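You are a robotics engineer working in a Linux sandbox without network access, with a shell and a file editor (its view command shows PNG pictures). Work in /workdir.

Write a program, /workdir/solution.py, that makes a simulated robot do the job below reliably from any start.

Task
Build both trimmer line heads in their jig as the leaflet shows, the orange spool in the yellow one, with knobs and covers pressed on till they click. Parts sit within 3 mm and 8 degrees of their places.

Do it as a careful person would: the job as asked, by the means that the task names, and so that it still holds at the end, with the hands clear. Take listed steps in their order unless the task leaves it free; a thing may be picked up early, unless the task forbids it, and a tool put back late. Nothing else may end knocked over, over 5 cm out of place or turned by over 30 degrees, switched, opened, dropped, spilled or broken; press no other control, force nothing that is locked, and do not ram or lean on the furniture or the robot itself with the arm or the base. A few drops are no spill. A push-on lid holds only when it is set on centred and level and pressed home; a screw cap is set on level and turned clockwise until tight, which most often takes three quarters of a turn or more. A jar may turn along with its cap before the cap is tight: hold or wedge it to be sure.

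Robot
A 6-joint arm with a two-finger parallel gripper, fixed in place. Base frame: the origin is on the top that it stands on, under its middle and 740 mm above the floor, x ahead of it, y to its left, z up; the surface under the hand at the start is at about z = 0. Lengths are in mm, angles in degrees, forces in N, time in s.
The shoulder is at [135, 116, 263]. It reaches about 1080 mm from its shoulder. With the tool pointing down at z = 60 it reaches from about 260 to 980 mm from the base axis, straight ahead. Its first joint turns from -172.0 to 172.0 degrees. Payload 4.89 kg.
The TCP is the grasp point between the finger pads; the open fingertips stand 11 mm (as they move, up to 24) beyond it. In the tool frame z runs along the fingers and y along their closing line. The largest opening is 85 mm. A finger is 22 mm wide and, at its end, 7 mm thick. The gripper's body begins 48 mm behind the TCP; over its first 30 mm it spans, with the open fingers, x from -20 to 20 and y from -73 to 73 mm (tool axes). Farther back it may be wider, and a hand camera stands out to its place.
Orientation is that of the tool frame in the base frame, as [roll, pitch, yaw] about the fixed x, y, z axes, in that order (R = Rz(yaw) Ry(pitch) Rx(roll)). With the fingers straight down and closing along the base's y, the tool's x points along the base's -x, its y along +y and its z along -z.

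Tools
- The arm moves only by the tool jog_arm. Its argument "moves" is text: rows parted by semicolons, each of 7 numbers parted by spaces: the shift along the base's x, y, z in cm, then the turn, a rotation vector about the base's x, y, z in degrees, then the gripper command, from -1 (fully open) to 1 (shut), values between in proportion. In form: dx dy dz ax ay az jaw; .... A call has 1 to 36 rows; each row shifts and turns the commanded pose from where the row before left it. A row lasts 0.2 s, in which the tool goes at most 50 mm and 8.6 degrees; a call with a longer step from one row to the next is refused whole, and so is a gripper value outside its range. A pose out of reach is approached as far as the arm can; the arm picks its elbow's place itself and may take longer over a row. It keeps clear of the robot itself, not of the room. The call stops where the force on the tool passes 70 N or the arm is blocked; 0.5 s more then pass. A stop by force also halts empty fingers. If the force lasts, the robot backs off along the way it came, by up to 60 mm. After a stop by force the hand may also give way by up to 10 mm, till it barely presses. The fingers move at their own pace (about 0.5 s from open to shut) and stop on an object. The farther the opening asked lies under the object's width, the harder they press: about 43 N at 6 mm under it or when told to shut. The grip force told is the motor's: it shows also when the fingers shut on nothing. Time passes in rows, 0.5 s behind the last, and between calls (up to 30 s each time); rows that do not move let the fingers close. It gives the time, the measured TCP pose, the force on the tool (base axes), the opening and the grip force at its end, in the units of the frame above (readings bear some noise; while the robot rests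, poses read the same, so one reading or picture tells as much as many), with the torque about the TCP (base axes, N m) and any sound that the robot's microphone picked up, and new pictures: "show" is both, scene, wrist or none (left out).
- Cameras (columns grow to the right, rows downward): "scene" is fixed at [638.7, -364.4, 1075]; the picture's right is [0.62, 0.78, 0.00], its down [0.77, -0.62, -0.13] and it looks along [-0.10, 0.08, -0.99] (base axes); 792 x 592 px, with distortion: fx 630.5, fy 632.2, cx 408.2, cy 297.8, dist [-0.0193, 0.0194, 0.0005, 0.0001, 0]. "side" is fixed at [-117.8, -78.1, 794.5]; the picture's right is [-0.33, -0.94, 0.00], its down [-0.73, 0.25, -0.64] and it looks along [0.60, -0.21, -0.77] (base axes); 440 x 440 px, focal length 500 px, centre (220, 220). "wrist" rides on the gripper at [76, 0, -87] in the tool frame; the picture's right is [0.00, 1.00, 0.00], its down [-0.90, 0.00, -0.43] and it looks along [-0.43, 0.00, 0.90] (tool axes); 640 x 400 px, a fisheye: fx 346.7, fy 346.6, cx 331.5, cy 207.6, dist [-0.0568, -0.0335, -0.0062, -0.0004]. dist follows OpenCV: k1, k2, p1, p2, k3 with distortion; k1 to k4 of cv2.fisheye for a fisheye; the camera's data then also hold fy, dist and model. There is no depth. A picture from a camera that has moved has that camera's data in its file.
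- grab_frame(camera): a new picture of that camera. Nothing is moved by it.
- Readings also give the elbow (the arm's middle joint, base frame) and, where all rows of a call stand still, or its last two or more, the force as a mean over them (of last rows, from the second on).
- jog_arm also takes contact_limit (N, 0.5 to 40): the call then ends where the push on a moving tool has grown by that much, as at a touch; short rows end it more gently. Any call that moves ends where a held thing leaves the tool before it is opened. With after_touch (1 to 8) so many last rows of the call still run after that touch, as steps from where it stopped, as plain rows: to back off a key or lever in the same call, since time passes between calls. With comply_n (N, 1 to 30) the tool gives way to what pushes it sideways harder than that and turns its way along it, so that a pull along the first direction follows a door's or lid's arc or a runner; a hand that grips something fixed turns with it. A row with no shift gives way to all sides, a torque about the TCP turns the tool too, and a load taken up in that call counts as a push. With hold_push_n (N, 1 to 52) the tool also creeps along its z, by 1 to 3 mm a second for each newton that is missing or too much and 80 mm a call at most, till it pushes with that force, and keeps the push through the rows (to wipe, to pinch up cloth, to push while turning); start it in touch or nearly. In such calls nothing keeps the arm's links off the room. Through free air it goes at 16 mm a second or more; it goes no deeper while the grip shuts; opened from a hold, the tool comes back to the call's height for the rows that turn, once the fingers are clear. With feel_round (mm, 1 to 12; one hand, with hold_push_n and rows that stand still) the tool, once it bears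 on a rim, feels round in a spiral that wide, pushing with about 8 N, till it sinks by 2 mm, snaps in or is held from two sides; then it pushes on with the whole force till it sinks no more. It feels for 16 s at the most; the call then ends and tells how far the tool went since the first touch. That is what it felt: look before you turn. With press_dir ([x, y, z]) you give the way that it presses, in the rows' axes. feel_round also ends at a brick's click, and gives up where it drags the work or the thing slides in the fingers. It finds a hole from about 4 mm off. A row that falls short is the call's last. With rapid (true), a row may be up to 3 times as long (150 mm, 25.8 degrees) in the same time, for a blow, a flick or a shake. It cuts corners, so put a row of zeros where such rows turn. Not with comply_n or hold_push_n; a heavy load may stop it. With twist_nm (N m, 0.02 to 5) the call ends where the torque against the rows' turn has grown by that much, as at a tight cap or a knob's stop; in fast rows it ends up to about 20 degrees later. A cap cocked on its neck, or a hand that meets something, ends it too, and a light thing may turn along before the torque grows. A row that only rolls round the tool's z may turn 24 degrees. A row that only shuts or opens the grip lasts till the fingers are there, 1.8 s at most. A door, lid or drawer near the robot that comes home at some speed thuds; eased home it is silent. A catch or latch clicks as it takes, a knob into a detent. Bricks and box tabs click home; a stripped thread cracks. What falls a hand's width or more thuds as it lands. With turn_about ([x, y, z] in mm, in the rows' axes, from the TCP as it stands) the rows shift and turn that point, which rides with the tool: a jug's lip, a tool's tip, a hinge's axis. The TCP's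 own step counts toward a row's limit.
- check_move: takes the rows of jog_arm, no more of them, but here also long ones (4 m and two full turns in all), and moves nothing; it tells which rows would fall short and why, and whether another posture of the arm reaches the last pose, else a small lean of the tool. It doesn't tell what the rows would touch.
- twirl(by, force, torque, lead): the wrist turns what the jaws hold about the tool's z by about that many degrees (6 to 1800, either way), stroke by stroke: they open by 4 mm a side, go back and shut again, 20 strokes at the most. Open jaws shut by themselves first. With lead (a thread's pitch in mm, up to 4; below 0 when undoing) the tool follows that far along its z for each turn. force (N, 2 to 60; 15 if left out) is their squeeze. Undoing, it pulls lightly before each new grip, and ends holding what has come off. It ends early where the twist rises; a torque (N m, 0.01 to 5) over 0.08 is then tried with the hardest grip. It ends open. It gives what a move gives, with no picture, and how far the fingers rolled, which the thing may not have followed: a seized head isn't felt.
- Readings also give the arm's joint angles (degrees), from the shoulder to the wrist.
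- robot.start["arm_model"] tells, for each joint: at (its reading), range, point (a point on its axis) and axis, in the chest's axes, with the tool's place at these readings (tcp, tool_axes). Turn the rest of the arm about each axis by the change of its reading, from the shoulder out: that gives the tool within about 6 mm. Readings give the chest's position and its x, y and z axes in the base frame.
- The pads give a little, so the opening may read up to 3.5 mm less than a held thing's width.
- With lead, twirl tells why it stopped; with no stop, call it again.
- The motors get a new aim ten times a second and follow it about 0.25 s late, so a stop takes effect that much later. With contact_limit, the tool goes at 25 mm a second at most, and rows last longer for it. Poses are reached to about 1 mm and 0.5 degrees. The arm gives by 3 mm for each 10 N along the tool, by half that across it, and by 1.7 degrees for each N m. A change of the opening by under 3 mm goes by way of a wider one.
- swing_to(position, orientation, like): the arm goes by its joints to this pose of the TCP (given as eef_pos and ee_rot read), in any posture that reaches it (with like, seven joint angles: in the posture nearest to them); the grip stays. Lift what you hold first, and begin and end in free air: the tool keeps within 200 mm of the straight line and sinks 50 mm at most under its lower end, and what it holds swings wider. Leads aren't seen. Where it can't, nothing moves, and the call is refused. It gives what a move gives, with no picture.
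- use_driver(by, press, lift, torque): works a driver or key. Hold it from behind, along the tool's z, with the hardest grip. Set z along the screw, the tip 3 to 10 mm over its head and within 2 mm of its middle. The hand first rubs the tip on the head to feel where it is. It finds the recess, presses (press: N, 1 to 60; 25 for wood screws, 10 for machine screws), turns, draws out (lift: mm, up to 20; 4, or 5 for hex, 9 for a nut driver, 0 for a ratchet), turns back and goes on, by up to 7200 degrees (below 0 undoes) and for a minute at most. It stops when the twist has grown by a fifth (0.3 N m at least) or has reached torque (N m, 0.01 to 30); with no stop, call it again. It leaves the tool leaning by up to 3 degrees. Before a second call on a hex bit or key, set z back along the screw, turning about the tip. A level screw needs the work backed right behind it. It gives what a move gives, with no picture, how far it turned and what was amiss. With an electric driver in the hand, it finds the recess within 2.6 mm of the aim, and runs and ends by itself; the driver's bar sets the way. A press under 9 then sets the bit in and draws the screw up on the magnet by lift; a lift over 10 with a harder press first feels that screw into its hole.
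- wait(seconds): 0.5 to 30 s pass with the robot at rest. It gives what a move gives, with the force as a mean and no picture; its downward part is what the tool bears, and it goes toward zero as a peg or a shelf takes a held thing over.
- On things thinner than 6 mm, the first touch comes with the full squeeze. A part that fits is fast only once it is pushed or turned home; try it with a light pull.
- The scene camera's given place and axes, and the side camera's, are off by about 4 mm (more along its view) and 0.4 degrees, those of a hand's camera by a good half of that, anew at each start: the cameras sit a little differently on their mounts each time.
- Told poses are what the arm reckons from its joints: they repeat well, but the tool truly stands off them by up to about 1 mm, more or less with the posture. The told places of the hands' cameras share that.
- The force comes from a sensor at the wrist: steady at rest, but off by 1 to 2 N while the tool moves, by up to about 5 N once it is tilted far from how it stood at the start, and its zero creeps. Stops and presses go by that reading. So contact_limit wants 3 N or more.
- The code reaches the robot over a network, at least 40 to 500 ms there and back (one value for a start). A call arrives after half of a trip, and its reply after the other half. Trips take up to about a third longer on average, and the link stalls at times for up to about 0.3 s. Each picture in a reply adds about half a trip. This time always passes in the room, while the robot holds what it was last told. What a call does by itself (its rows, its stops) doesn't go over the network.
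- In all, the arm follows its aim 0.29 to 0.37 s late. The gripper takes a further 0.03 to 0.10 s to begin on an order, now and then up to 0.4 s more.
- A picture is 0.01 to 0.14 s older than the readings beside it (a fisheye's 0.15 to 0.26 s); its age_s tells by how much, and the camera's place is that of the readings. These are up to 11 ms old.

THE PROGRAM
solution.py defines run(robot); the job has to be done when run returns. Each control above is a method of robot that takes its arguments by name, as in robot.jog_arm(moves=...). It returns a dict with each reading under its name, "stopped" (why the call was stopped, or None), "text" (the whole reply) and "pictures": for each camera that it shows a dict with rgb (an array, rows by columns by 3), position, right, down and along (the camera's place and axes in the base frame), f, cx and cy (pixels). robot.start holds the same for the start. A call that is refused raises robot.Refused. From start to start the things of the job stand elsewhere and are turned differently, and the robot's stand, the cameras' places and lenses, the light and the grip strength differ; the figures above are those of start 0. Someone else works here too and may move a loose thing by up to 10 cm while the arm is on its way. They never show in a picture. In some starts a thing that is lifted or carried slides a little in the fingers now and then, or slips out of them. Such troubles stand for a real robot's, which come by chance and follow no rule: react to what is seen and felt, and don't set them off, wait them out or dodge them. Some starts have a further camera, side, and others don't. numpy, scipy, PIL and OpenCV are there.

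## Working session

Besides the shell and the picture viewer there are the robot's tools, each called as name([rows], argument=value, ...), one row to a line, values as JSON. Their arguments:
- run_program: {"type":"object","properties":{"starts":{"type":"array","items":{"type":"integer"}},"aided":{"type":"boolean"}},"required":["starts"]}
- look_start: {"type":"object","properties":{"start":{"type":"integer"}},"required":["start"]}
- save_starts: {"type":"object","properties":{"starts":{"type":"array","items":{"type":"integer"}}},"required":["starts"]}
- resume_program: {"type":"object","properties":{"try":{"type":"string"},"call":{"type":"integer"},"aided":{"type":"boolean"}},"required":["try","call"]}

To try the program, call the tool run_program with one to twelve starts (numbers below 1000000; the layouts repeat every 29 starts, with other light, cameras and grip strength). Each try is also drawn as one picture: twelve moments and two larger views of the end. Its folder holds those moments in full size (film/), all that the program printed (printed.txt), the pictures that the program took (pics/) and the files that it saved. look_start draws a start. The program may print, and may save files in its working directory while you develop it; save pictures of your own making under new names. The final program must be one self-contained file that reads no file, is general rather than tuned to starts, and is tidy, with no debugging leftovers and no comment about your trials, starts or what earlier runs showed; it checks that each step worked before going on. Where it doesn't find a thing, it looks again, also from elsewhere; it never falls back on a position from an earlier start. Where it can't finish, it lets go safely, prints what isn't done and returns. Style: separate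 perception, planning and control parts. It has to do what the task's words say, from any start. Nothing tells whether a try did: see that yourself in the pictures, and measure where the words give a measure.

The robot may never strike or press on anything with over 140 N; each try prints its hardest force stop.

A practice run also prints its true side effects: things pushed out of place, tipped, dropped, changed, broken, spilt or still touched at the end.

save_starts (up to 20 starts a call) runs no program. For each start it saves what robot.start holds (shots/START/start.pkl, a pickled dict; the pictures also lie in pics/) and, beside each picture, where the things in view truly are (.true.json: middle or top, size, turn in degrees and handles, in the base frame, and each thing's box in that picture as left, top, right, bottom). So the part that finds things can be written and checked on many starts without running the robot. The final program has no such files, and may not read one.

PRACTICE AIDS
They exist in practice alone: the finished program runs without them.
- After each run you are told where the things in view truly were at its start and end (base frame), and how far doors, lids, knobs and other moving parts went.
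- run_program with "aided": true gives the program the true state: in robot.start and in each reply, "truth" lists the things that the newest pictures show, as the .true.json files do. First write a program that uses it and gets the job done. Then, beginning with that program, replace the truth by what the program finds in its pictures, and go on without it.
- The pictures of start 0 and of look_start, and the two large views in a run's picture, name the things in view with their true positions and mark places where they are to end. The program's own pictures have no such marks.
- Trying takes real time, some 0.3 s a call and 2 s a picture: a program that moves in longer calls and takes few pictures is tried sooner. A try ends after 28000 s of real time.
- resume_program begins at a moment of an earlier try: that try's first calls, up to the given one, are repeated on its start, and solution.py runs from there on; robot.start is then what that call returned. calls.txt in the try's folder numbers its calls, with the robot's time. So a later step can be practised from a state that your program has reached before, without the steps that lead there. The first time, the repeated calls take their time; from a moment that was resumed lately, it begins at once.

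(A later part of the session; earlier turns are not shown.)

```bash
cd /workdir; cat src/10_perception.py
```

```text
# ======================================================================================
# Perception
# ======================================================================================

TABLE_COLOUR = np.array([112.0, 140.0, 104.0], np.float32)   # every picture is balanced to this


def ramp(values, low, high):
    return np.clip((values - low) / (high - low), 0, 1)


def ray_hits_box(origin, ends, low, high):
    """Which of the lines from the origin to the ends pass through the box."""
    along = ends - origin
    along = np.where(abs(along) < 1e-9, 1e-9, along)
    first, second = (np.asarray(low) - origin) / along, (np.asarray(high) - origin) / along
    enter, leave = np.minimum(first, second).max(axis=-1), np.maximum(first, second).min(axis=-1)
    return (enter < leave) & (enter < 1) & (leave > 0)


def told_camera(picture):
    camera = pose(picture["position"])
    camera[:3, :3] = Rotation.from_matrix(np.stack([picture[axis] for axis in ("right", "down", "along")], axis=1)).as_matrix()
    return camera


class View:
    """One picture with its camera. The hand camera is placed by the tool pose and its mount on the tool."""

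    def __init__(self, picture, tool=None, opening=0.0, mount=None):
        self.tool, self.opening = tool, opening
        self.camera = told_camera(picture) if mount is None else tool @ mount
        self.focal = np.array([picture["f"], picture.get("fy", picture["f"])])
        self.centre = np.array([picture["cx"], picture["cy"]])
        self.fisheye = picture.get("model") == "fisheye"
        self.dist = np.asarray(picture.get("dist", np.zeros(5)), float)
        self._read_colours(np.ascontiguousarray(picture["rgb"], np.uint8))

    def _read_colours(self, rgb):
        hsv = cv2.cvtColor(rgb, cv2.COLOR_RGB2HSV)
        green = cv2.inRange(hsv, (32, 25, 40), (85, 130, 255)) > 0
        table = np.median(rgb[green], axis=0) if green.sum() > 2000 else TABLE_COLOUR
        smooth = cv2.GaussianBlur(rgb.astype(np.float32), (0, 0), 0.7)
        self.image = smooth * np.float32(TABLE_COLOUR / table)
        hue, saturation, value = cv2.split(cv2.cvtColor(self.image, cv2.COLOR_RGB2HSV))
        hue = wrap(hue - 100) + 100
        small = cv2.resize(np.uint8(np.clip(value, 0, 255)), None, fx=0.125, fy=0.125, interpolation=cv2.INTER_AREA)
        around = cv2.resize(cv2.medianBlur(small, 25), value.shape[::-1]).astype(np.float32)
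        table = (ramp(hue, 80, 92) * ramp(hue, 150, 135) * ramp(saturation, 0.1, 0.17)
                 * ramp(saturation, 0.42, 0.34) * ramp(value / (around + 1), 0.3, 0.42))
        # Where the picture is burnt out, yellow plastic looks just like the table.
        glare = table * (smooth[..., 0] > max(222, 0.97 * np.percentile(smooth[..., 0], 99.7)))
        self.hue, self.saturation, self.value = np.where(glare > 0, np.float32(60), hue), saturation, value
        red, green, blue = cv2.split(self.image)
        self.tints = {
            "table": table, "thing": 1 - table, "plastic": 1 - table + glare,
            "metal": ramp((red + blue) / 2 - 0.77 * green, 5, 26) * ramp(saturation, 0.55, 0.4),
            "paper": (1 - table) * ramp(value, 90, 120) * ramp(saturation, 0.45, 0.3),
            "yellow": ramp(hue, 25, 33) * ramp(hue, 90, 78) * ramp(saturation, 0.15, 0.4),
            "red": ramp(hue, -45, -30) * ramp(hue, 20, 10) * ramp(saturation, 0.1, 0.35)}
        scale = 1 / (8 * (self.image.mean(axis=2, keepdims=True) + 40))
        across, down = (cv2.Sobel(self.image, cv2.CV_32F, *way) * scale for way in ((1, 0), (0, 1)))
        self.structure = np.dstack([(a * b).sum(axis=2) for a, b in ((across, across), (across, down), (down, down))])

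    def blurred(self, pixels):
        """The same view with wider edges, for coarse searches."""
        view = copy.copy(self)
        view.structure = cv2.GaussianBlur(self.structure, (0, 0), pixels)
        return view

    @property
    def eye(self):
        return self.camera[:3, 3]

    def project(self, points, camera=None):
        local = apply(inverse(self.camera if camera is None else camera), points)
        flat, k = local[..., :2], self.dist
        if self.fisheye:
            off_axis = length(flat) + 1e-9
            angle = np.minimum(np.arctan2(off_axis, local[..., 2]), 1.3)
            flat = flat * (angle * np.polyval([*k[3::-1], 1], angle ** 2) / off_axis)[..., None]
        else:
            flat = np.clip(flat / np.maximum(local[..., 2:], 1.0), -1.5, 1.5)
            flat = flat * np.polyval([k[4], k[1], k[0], 1], (flat ** 2).sum(axis=-1, keepdims=True))
        return flat * self.focal + self.centre

    def pixel_size(self, point):
        return length(point - self.eye) / self.focal[0]

    def shows(self, points):
        """Which points lie in the picture, and behind neither the fingers nor the plinth."""
        pixels = self.project(points)
        shown = (pixels > 3).all(axis=-1) & (pixels < np.array(self.value.shape[::-1]) - 4).all(axis=-1)
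        shown &= ~ray_hits_box(self.eye, points, *PLINTH)
        if self.tool is None:
            return shown
        shown &= length(pixels - self.centre) < 315
        to_tool = inverse(self.tool)
        eye, ends = apply(to_tool, self.eye), apply(to_tool, points)
        shown &= eye[0] - ends[..., 0] < 1.04 * (ends[..., 2] - eye[2])       # beyond lies the hand's body
        ends[..., 1] = abs(ends[..., 1])
        gap, tip = self.opening / 2 - 0.5, fingertip(self.opening)
        for low, high in (((-12, gap, tip - 38), (12, gap + 10, tip + 1.5)),
                          ((-10, gap, tip - 40), (10, gap + 19, tip - 5)),
                          ((-21, gap - 1, -80), (21, 76, tip - 34))):
            shown &= ~ray_hits_box(eye, ends, low, high)
        return shown

    def sample(self, layer, pixels):
        """The layer's values at these pixels, of which there may be a list or a table."""
        pixels = np.asarray(pixels, np.float32)
        table = pixels if pixels.ndim == 3 else pixels[None]
        values = cv2.remap(layer, table, None, cv2.INTER_LINEAR, borderMode=cv2.BORDER_REPLICATE)
        return values if pixels.ndim == 3 else values[0]

    def edge_strength(self, pixels, normals):
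        """From 0 to 1: how clearly an edge with that normal passes through each pixel."""
        uu, uv, vv = np.moveaxis(self.sample(self.structure, pixels), -1, 0)
        u, v = normals[..., 0], normals[..., 1]
        across = np.maximum(uu * u * u + 2 * uv * u * v + vv * v * v, 0)
        contrast = np.maximum(np.sqrt(across) - np.sqrt(np.maximum(uu + vv - across, 0)), 0)
        return contrast / (contrast + 0.06)


# ---- Fitting shapes to pictures --------------------------------------------------------

def in_sight(view, shape, frame, local_points, blockers=(), beyond=0.0):
    """Which points of a thing the view shows; blockers are shapes with poses that may hide them.

    With beyond, the line of sight has to stay free that far behind the points.
    """
    points = apply(frame, local_points)
    shown = view.shows(points)
    rays = points[:, None] + unit(view.eye - points)[:, None] * np.arange(0.8 - beyond, 85, 1.0)[:, None]
    for other, where in [(shape, frame), *blockers]:
        shown &= ~other.solid(apply(inverse(where), rays)).any(axis=1)
    return shown


def visible_edges(view, shape, frame, blockers=()):
    """The edge points that the view shows: in the thing's frame, as pixels, and their normals."""
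    edges = shape.edges_from(apply(inverse(frame), view.eye))
    edges = edges[in_sight(view, shape, frame, edges[:, :3], blockers)]
    pixels = view.project(apply(frame, edges[:, :3]))
    tangents = view.project(apply(frame, edges[:, :3] + edges[:, 3:] * 0.2)) - pixels
    clear = length(tangents) > 0.04 / view.pixel_size(frame[:3, 3])
    return edges[clear, :3], pixels[clear], unit(tangents[clear])[:, ::-1] * [1, -1]


def shifted_pixels(view, points, shifts):
    """For each small shift, the pixels of the points."""
    pixels = view.project(points)
    slopes = np.stack([view.project(points + axis) - pixels for axis in np.eye(3)])
    return np.float32(pixels) + np.tensordot(np.float32(shifts), np.float32(slopes), 1)


def likeness(view, shape, frame, shifts=np.zeros((1, 3)), blockers=(), tinted=True):
    """From 0 to 1, for each shift of the pose: how much the picture looks like the shape there."""
    def mean_tint(tint, local_points, beyond=0.0):
        shown = apply(frame, local_points[in_sight(view, shape, frame, local_points, blockers, beyond)])
        return view.sample(view.tints[tint], shifted_pixels(view, shown, shifts)).mean(axis=1) if len(shown) > 2 else 0.5

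    points, _, normals = visible_edges(view, shape, frame, blockers)
    if len(points) < 0.2 * len(shape.edges):
        return np.zeros(len(shifts))
    edges = view.edge_strength(shifted_pixels(view, apply(frame, points), shifts), normals).mean(axis=1)
    if not tinted or shape.inside is None:
        return edges
    return 0.65 * edges + 0.35 * (mean_tint(shape.tints[0], shape.inside) - mean_tint(shape.tints[1], shape.outside, 30))


def evidence(view, shape, frame, shifts=np.zeros((1, 3)), blockers=()):
    """For each shift of the pose: how much of the picture's edges the shape explains, less what it claims in vain."""
    points, pixels, normals = visible_edges(view, shape, frame, blockers)
    if not len(points):
        return np.zeros(len(shifts))
    spacing = length(shape.edges[1, :3] - shape.edges[0, :3]) / view.pixel_size(frame[:3, 3])
    offsets = pixels[:, None] - pixels
    across = (offsets * normals).sum(axis=-1)
    overlap = np.exp(-(across / 1.8) ** 2 - ((offsets ** 2).sum(axis=-1) - across ** 2) / spacing ** 2) * (normals @ normals.T) ** 2
    strengths = view.edge_strength(shifted_pixels(view, apply(frame, points), shifts), np.float32(normals))
    return (strengths - 0.25) @ (spacing * view.pixel_size(frame[:3, 3]) / overlap.sum(axis=1))


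def scan(view, shape, frames, reach, axes=np.eye(3)[:2], **options):
    """The best of the poses, each tried at shifts of up to reach along two axes, and its likeness."""
    count = int(np.ceil(reach / (1.1 * view.pixel_size(frames[0][:3, 3]))))
    steps = np.linspace(-reach, reach, 2 * min(count, 24) + 1)
    shifts = np.array(list(itertools.product(steps, steps))) @ axes
    best, best_score = frames[0], -1.0
    for frame in frames:
        scores = likeness(view, shape, frame, shifts, **options)
        if scores.max() > best_score:
            best, best_score = shifted(frame, shifts[scores.argmax()]), float(scores.max())
    return best, best_score


def match_edges(view, shape, frame, width, blockers=()):
    """Pairs edge points of the shape with the picture's edges within width pixels of them."""
    points, pixels, normals = visible_edges(view, shape, frame, blockers)
    if not len(points):
        return points, pixels, normals, np.zeros(0)
    offsets = np.arange(-width - 1, width + 1.01, 0.25)
    profiles = view.sample(view.image, pixels[:, None] + normals[:, None] * offsets[:, None])
    slopes, offsets = length(profiles[:, 4:] - profiles[:, :-4]), offsets[3:-3]
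    left, middle, right = slopes[:, :-2], slopes[:, 1:-1], slopes[:, 2:]
    peaks = np.where((middle >= left) & (middle >= right), middle, 0)
    chosen = np.arange(len(points)), (np.sqrt(peaks) * np.exp(-(offsets / width) ** 2)).argmax(axis=1)
    bend = np.minimum(left[chosen] - 2 * middle[chosen] + right[chosen], -1e-6)
    found = offsets[chosen[1]] + 0.25 * np.clip(0.5 * (left[chosen] - right[chosen]) / bend, -1, 1)
    contrast = peaks[chosen] / (profiles.mean(axis=(1, 2)) + 40)
    return points, pixels + normals * found[:, None], normals, ramp(contrast, 0.015, 0.12)


def solve(match, residuals, spreads, widths):
    """Robust Gauss-Newton steps, matching edges anew at each search width.

    The unknowns start at zero, and are expected to lie within about their spreads of it.
    """
    spreads = np.asarray(spreads, float)
    unknowns = np.zeros(len(spreads))
    for width in widths:
        matches = match(unknowns, width)
        strength = np.concatenate([weights for *_, weights in matches])
        for _ in range(2):
            misses = residuals(unknowns, matches)
            slopes = np.stack([(residuals(unknowns + step, matches) - misses) * 100
                               for step in np.eye(len(spreads)) / 100], axis=1)
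            weighted = slopes.T * strength / (1 + (misses / (0.2 * width + 0.1)) ** 2)
            unknowns -= np.linalg.solve(weighted @ slopes + np.diag(spreads ** -2),
                                        weighted @ misses + unknowns * spreads ** -2)
    return unknowns


def edge_misses(view, frame, matches, camera=None):
    points, pixels, normals, _ = matches
    return ((view.project(apply(frame, points), camera) - pixels) * normals).sum(axis=1)


ON_TABLE = (3, 3, 0.01, 0.01, 0.01, 8)      # spreads of a fit: along, then about, the thing's axes
ON_TABLE_TWO_VIEWS = (3, 3, 0.7, 0.01, 0.01, 8)
ANY_WAY = (2, 2, 2, 3, 3, 3)


def fit(views, shape, frame, spreads=ON_TABLE, widths=(3, 2, 1.5, 1.5), blockers=()):
    """Refines a pose so that the shape's edges fall on those in the views."""
    def moved(unknowns):
        return frame @ pose(unknowns[:3], unknowns[3:])

    def match(unknowns, width):
        return [match_edges(view, shape, moved(unknowns), width, blockers) for view in views]

    def residuals(unknowns, matches):
        return np.concatenate([edge_misses(view, moved(unknowns), pairs) for view, pairs in zip(views, matches)])

    return moved(solve(match, residuals, spreads, widths))


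def calibrate(views, jig, mount):
    """Refines the jig's pose and the hand camera's mount, from views all round the jig."""
    def as_seen(view):
        frame = jig
        for reach, depths in ((12, range(-15, 16, 3)), (3, range(-2, 3))):
            frame, _ = scan(view, JIG, [shifted(frame, depth * UP) for depth in depths], reach)
        return fit([view], JIG, frame, (3, 3, 3, 0.3, 0.3, 2))

    def placed(unknowns):
        return jig @ upright(*unknowns[6:8], yaw=unknowns[8]), mount @ pose(unknowns[:3], unknowns[3:6])

    def match(unknowns, width):
        if width > 3:
            return first_matches
        frame, camera = placed(unknowns)
        for view in views:
            view.camera = view.tool @ camera
        return [match_edges(view, JIG, frame, width) for view in views]

    def residuals(unknowns, matches):
        frame, camera = placed(unknowns)
        return np.concatenate([edge_misses(view, frame, pairs, view.tool @ camera) for view, pairs in zip(views, matches)])

    first_matches = [match_edges(view, JIG, as_seen(view), 1.5) for view in views]
    return placed(solve(match, residuals, (2, 2, 3, 0.1, 0.1, 0.1, 10, 10, 3), (40, 15, 5, 3, 2, 1.5, 1.5)))


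# ---- Finding things --------------------------------------------------------------------

class TopView:
    """A view redrawn from above, as if all that it shows lay at one height."""

    def __init__(self, view, middle, half, height, step=2.0):
        self.view, self.step = view, step
        steps = np.arange(-half, half + 0.1, step)
        x, y = np.meshgrid(middle[0] + steps, middle[1] + steps)
        self.points = np.dstack([x, y, np.full_like(x, height)])
        self.pixels = view.project(self.points)
        self.known = view.shows(self.points).astype(np.float32)

    def mean(self, tint, outer, inner=0.0, least_known=0.45):
        """The mean tint over a disc or ring round each place; NaN where too little of it is known."""
        steps = np.arange(-np.ceil(outer / self.step), np.ceil(outer / self.step) + 1) * self.step
        radius = np.hypot(*np.meshgrid(steps, steps))
        kernel = np.float32((radius <= outer) & (radius >= inner))
        tinted = self.view.sample(self.view.tints[tint], self.pixels) * self.known
        total, known = (cv2.filter2D(layer, -1, kernel / kernel.sum(), borderType=cv2.BORDER_CONSTANT)
                        for layer in (tinted, self.known))
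        return np.where(known > least_known, total / np.maximum(known, least_known), np.nan)

    def peaks(self, scores, least, spacing, count=12):
        """The places of the highest scores, best first."""
        scores, found = np.nan_to_num(scores, nan=-1.0), []
        while len(found) < count and scores.max() > least:
            row, column = np.unravel_index(scores.argmax(), scores.shape)
            found.append(self.points[row, column])
            cv2.circle(scores, (int(column), int(row)), int(spacing / self.step), -1.0, -1)
        return found


def find_jig(views):
    """The jig's pose, from its yellow and its red ring, or None."""
    best, best_score = None, 0.3
    for view in views:
        top = TopView(view, (300, -250), 800, RING_TOP, 2.5)
        rings = {}
        for colour in ("yellow", "red"):
            scores = top.mean(colour, 49, 42) - top.mean(colour, 35) - top.mean("table", 35) - top.mean(colour, 62, 55)
            rings[colour] = top.peaks(scores, 0.08, 40, 4)
        for colour, side in (("yellow", 1), ("red", -1)):
            for ring in rings[colour]:
                frames = [upright(*ring[:2], yaw=yaw) @ pose((-side * RING_X, 0, 0)) for yaw in range(0, 360, 3)]
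                plain = [view.sample(view.tints["table"], view.project(apply(frame, JIG.edges[::4, :3] * [1, 0.6, 1]))).mean()
                         for frame in frames]
                frames = [frame for frame, table in zip(frames, plain) if table < min(plain) + 0.05 < 0.2]
                if frames:
                    frame = fit([view], JIG, scan(view, JIG, frames, 4)[0])
                    score = likeness(view, JIG, frame)[0] * view.shows(apply(frame, JIG.edges[:, :3])).mean()
                    if score > best_score and rings_match(view, frame):
                        best, best_score = frame, score
    return best


def rings_match(view, jig):
    """Whether the jig's yellow and red ring are where this pose has them."""
    first, second = (view.project(apply(jig, spots(arc(45.7, RING_TOP, 40, x=x)))) for x in (RING_X, -RING_X))
    lead = view.tints["yellow"] - view.tints["red"]
    return view.sample(lead, first).mean() - view.sample(lead, second).mean() > 0.3


def find_leaflet(views, jig, guess=None):
    """The pose of the leaflet that stands behind the jig, from the borders of its face, or None.

    A guess is refined, as far as the views allow.
    """
    slope = unit(np.array([0, LEAFLET_DEPTH, LEAFLET_HEIGHT]))
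    along, up = np.linspace(-200, 200, 16)[:, None] * [1.0, 0, 0], np.linspace(10, 130, 8)[:, None] * slope

    def score(frames, inset):
        borders = [(along, slope)] + [(up + [side * LEAFLET_HALF, 0, 0], np.array([-side, 0, 0])) for side in (1, -1)]
        total = np.zeros((len(frames), 3))
        for index, (points, inward) in enumerate(borders):
            inner, outer = ((points + way * inset * inward) @ frames[:, :3, :3].transpose(0, 2, 1) + frames[:, None, :3, 3]
                            for way in (1, -1))
            for view in views:
                paper, table = view.tints["paper"], view.tints["table"]
                match = view.sample(paper, view.project(inner)) * view.sample(table, view.project(outer))
                total[:, index] += (match * view.shows(inner) * view.shows(outer)).mean(axis=1)
        return total

    best = jig @ upright(0, -280, yaw=180) if guess is None else guess
    stages = [((260, 170, 8), (41, 35, 5), 9), ((24, 16, 3), (13, 13, 7), 4), ((5, 4, 0.8), (7, 7, 5), 2)]
    for halves, counts, inset in stages[:2] if guess is None else stages[1:]:
        grid = itertools.product(*(np.linspace(-half, half, count) for half, count in zip(halves, counts)))
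        frames = np.array([best @ upright(x, y, yaw=yaw) for x, y, yaw in grid])
        scores = score(frames, inset)
        chosen = (scores @ [2, 1, 1] - 0.001 * length(frames[:, :3, 3] - best[:3, 3])).argmax()
        best = frames[chosen]
    front, left, right = scores[chosen]
    return best if front > 0.4 and (guess is not None or max(left, right) > 0.3) else guess


def behind_leaflet(view, leaflet, points):
    """Which points the leaflet hides or covers."""
    slope = np.degrees(np.arctan2(LEAFLET_HEIGHT, LEAFLET_DEPTH))
    to_face = inverse(leaflet @ pose(turn=(slope, 0, 0)))
    size = np.hypot(LEAFLET_DEPTH, LEAFLET_HEIGHT)
    hidden = ray_hits_box(apply(to_face, view.eye), apply(to_face, points),
                          (-LEAFLET_HALF - 7, -7, -4), (LEAFLET_HALF + 7, size + 7, 4))
    local = apply(inverse(leaflet), points)
    return hidden | ((abs(local[..., 0]) < LEAFLET_HALF + 7) & (local[..., 1] > -5))


def colour_of(view, kind, frame):
    """The part's colour: empty for the kinds that have but one, None if it is not this kind's."""
    shown = kind.shape.inside[in_sight(view, kind.shape, frame, kind.shape.inside)]
    if len(shown) < 0.6 * len(kind.shape.inside):
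        return None
    pixels = view.project(apply(frame, shown))
    hue, saturation, value = (view.sample(layer, pixels) for layer in (view.hue, view.saturation, view.value))
    if kind.name == "knob":
        return "" if np.median(value) < 85 and np.median(saturation) < 0.45 else None
    if kind.name in ("eyelet", "spring"):
        return "" if np.median(saturation) < 0.4 else None
    hue = np.median(hue[saturation >= np.median(saturation)])
    if np.percentile(saturation, 80) < 0.12 or np.median(value) < 35:
        return None
    if kind.name == "spool":
        stem = view.project(apply(frame, spots(arc(5, 39, 8))))
        white = np.median(view.sample(view.saturation, stem)) < 0.3 and np.median(view.sample(view.value, stem)) > 85
        return None if not white else "orange" if 5 < hue < 60 else "green" if 95 < hue < 160 else None
    return "red" if -45 < hue < 20 else "yellow" if 25 < hue < 90 else None


def recognise(view, kind, place, reach):
    """The upright part of this kind that fits best within reach of the place, or None."""
    turns = range(0, 180, 10) if kind.name == "eyelet" else [0]
    frame, _ = scan(view, kind.shape, [upright(*place[:2], yaw=yaw) for yaw in turns], reach)
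    if kind.name == "housing":
        frame, _ = scan(view, kind.shape, [frame @ pose(turn=(0, 0, yaw)) for yaw in range(0, 180, 3)], 0.8)
    frame = fit([view], kind.shape, frame)
    colour = colour_of(view, kind, frame)
    if colour is None:
        return None
    return Part(kind, colour, frame, float(likeness(view, kind.shape, frame)[0]), view.pixel_size(frame[:3, 3]))


def identify(view, kinds, place, reach):
    """The upright part of one of these kinds that stands within reach of the place, or None."""
    parts = [recognise(view, kind, place, reach) for kind in kinds]
    return max((part for part in parts if part and part.score > part.kind.least_score), key=lambda part: part.score, default=None)


def find_parts(view, jig, leaflet, middle, half):
    """The loose, upright parts that the view shows in a square round the middle."""
    top = TopView(view, middle, half + 60, 12.0)
    on_jig = abs(apply(inverse(jig), top.points)[..., :2]) < PLATE_HALF + 2
    top.known *= ~on_jig.all(axis=-1) & ~behind_leaflet(view, leaflet, top.points)
    found = []
    for names, tint, radius, margin, fill, reach in (
            (("housing", "cover"), "plastic", 43, 16, 0.6, 12), (("spool",), "thing", 29, 16, 0.2, 14),
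            (("knob",), "thing", 16, 13, 0.7, 8), (("eyelet", "spring"), "thing", 10, 10, 0.25, 6)):
        bare = top.mean("table", radius + margin + 8, radius + margin, least_known=0.5)
        scores = top.mean(tint, radius, least_known=0.8) * ramp(bare, 0.55, 0.8)
        for place in top.peaks(scores, fill, 2 * radius, count=16):
            if max(abs(place[:2] - middle[:2])) < half and all(apart(pose(place), part.pose) > part.kind.radius + 5 for part in found):
                found += filter(None, [identify(view, [KINDS[name] for name in names], place, reach)])
    return found


def attitudes(kind):
    """Ways in which a part may be turned, about 12 degrees apart."""
    if kind.name == "eyelet":
        return [pose(turn=(0, 0, yaw)) @ pose(turn=lean) @ pose(turn=face) for face in ((0, 0, 0), (90, 0, 0), (0, 90, 0))
                for lean in ((0, 0, 0), (25, 0, 0), (-25, 0, 0), (0, 25, 0), (0, -25, 0)) for yaw in range(0, 180, 10)]
    most = 90 if kind.reversible else 60 if kind.radius > 40 else 180
    return [pose(turn=tilt * heading(side)) for tilt in np.linspace(0, most, most // 12 + 1)
            for side in np.linspace(0, 360, int(1.5 + 29 * np.sin(np.radians(tilt))), endpoint=False)]


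def merit(views, part, blockers=()):
    return np.mean([evidence(view, part.kind.whole, part.pose, blockers=blockers)[0] for view in views])


def is_sunk_in(part, solids):
    """Whether a good deal of the part would lie inside these shapes."""
    return sum(shape.solid(apply(inverse(frame), part.hull)).mean() for shape, frame in solids) > 0.15


def find_lying(views, kind, place, blockers=(), solids=()):
    """The part of this kind, turned in any way near the place and outside the solids, that best explains the views."""
    shape, step, reach = kind.whole, 0.4 + 0.05 * kind.radius, 10 + 0.4 * kind.radius
    coarse = [view.blurred(0.45 * step / view.pixel_size(place)) for view in views]
    across, nudges = np.arange(-reach, reach + 0.1, step), (-step / 2, 0, step / 2)
    wide = np.array(list(itertools.product(across, across, (-14, 0, 14))))
    deep = np.array(list(itertools.product(nudges, nudges, np.arange(-40, 41, step))))
    parts = []
    for view in coarse:
        axes = np.array([(1, 0, 0), (0, 1, 0), (view.eye - place) / (view.eye - place)[2]])
        trials = []
        for turn in attitudes(kind):
            frame = pose(place) @ turn @ pose(-kind.height / 2 * UP)
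            scores = evidence(view, shape, frame, wide @ axes)
            trials.append((scores.max(), shifted(frame, wide[scores.argmax()] @ axes)))
        for _, frame in sorted(trials, key=lambda trial: -trial[0])[:10]:
            scores = sum(evidence(other, shape, frame, deep @ axes) for other in coarse)
            frame = fit(views, shape, shifted(frame, deep[scores.argmax()] @ axes), (2, 2, 2, 6, 6, 6), (5, 4, 3, 2, 1.5), blockers)
            score = np.mean([likeness(other, shape, frame, blockers=blockers)[0] for other in views])
            parts.append(Part(kind, "", frame, score, astray=True))
    parts = [part for part in parts if part.score > 0.29 and -5 < part.hull[:, 2].min() < 70 and not is_sunk_in(part, solids)]
    best = max(parts, key=lambda part: merit(views, part, blockers), default=None)
    note('lying', best and (best.middle, tilt_of(best.pose), best.score, merit(views, best, blockers) / kind.radius))  #dev
    return best if best and merit(views, best, blockers) > 0.8 * kind.radius else None


def find_strays(view, jig, leaflet, parts, before=None):
    """The places on the table, and the radii, of patches that are neither table nor jig nor one of these parts.

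    Given an earlier view from the same place, they are the things that have come since, on the jig too.
    """
    top = TopView(view, view.eye, 1.1 * view.eye[2], 0.0, 1.5)

    def covered(frame, half, height):
        return ray_hits_box(apply(inverse(frame), view.eye), apply(inverse(frame), top.points), (*-half, -3), (*half, height + 2))

    known = (top.known > 0) & ~behind_leaflet(view, leaflet, top.points)
    strange = known & (view.sample(view.tints["thing"], top.pixels) > 0.5)
    for part in parts:
        strange &= ~covered(part.pose, np.full(2, part.kind.radius + 2), part.kind.height)
    if before is None:
        strange &= ~covered(jig, PLATE_HALF + 3, PLATE_TOP)
    else:
        new, old = (each.sample(each.image, each.project(top.points)) for each in (view, before))
        change = np.maximum(cv2.erode(old, None) - new, new - cv2.dilate(old, None))
        strange &= (change > 8 + 0.1 * np.minimum(new, old)).any(axis=-1)
    _, _, boxes, middles = cv2.connectedComponentsWithStats(np.uint8(cv2.blur(np.float32(strange), (11, 11)) > 0.22))
    strays = []
    for (left, upper, width, height, area), (column, row) in zip(boxes[1:], middles[1:]):
        round_it = np.pad(known, 8)[upper:upper + height + 16, left:left + width + 16]
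        if round_it.mean() > 0.85:
            strays.append((top.points[int(row), int(column)], top.step * np.sqrt(area / np.pi)))
    return strays


def held_pose(view, part):
    """Where in the tool frame the held part is, if it hangs as deep and as level as it did; and its likeness there."""
    shape, frame = part.kind.shape, view.tool @ part.pose
    turns = range(-12, 13, 2) if part.kind.name == "housing" else [0]      # its round post may turn in the fingers
    across = np.outer((1, 0.2), (1, 1, 1)) * (Rotation.from_euler("z", yaw_of(view.tool), degrees=True).as_matrix().T[:2])
    frame, _ = scan(view, shape, [frame @ pose(turn=(0, 0, turn)) for turn in turns], 3.0, across, tinted=False)
    frame = fit([view], shape, frame, (1, 1, 0.01, 0.01, 0.01, 3 if len(turns) > 1 else 0.01))
    return inverse(view.tool) @ frame, likeness(view, shape, frame, tinted=False)[0]


def table_test(view):
    """A test of whether the view shows bare table within a radius of each place."""
    def is_bare(places, radius):
        disc = np.vstack([spots(arc(share * radius, 0, 14)) for share in (0.15, 0.45, 0.75, 1.0)])
        points = places[:, None] + disc
        tints = view.sample(view.tints["table"], view.project(points))
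        return (tints.mean(axis=1) > 0.9) & view.shows(points).all(axis=1)
    return is_bare
```

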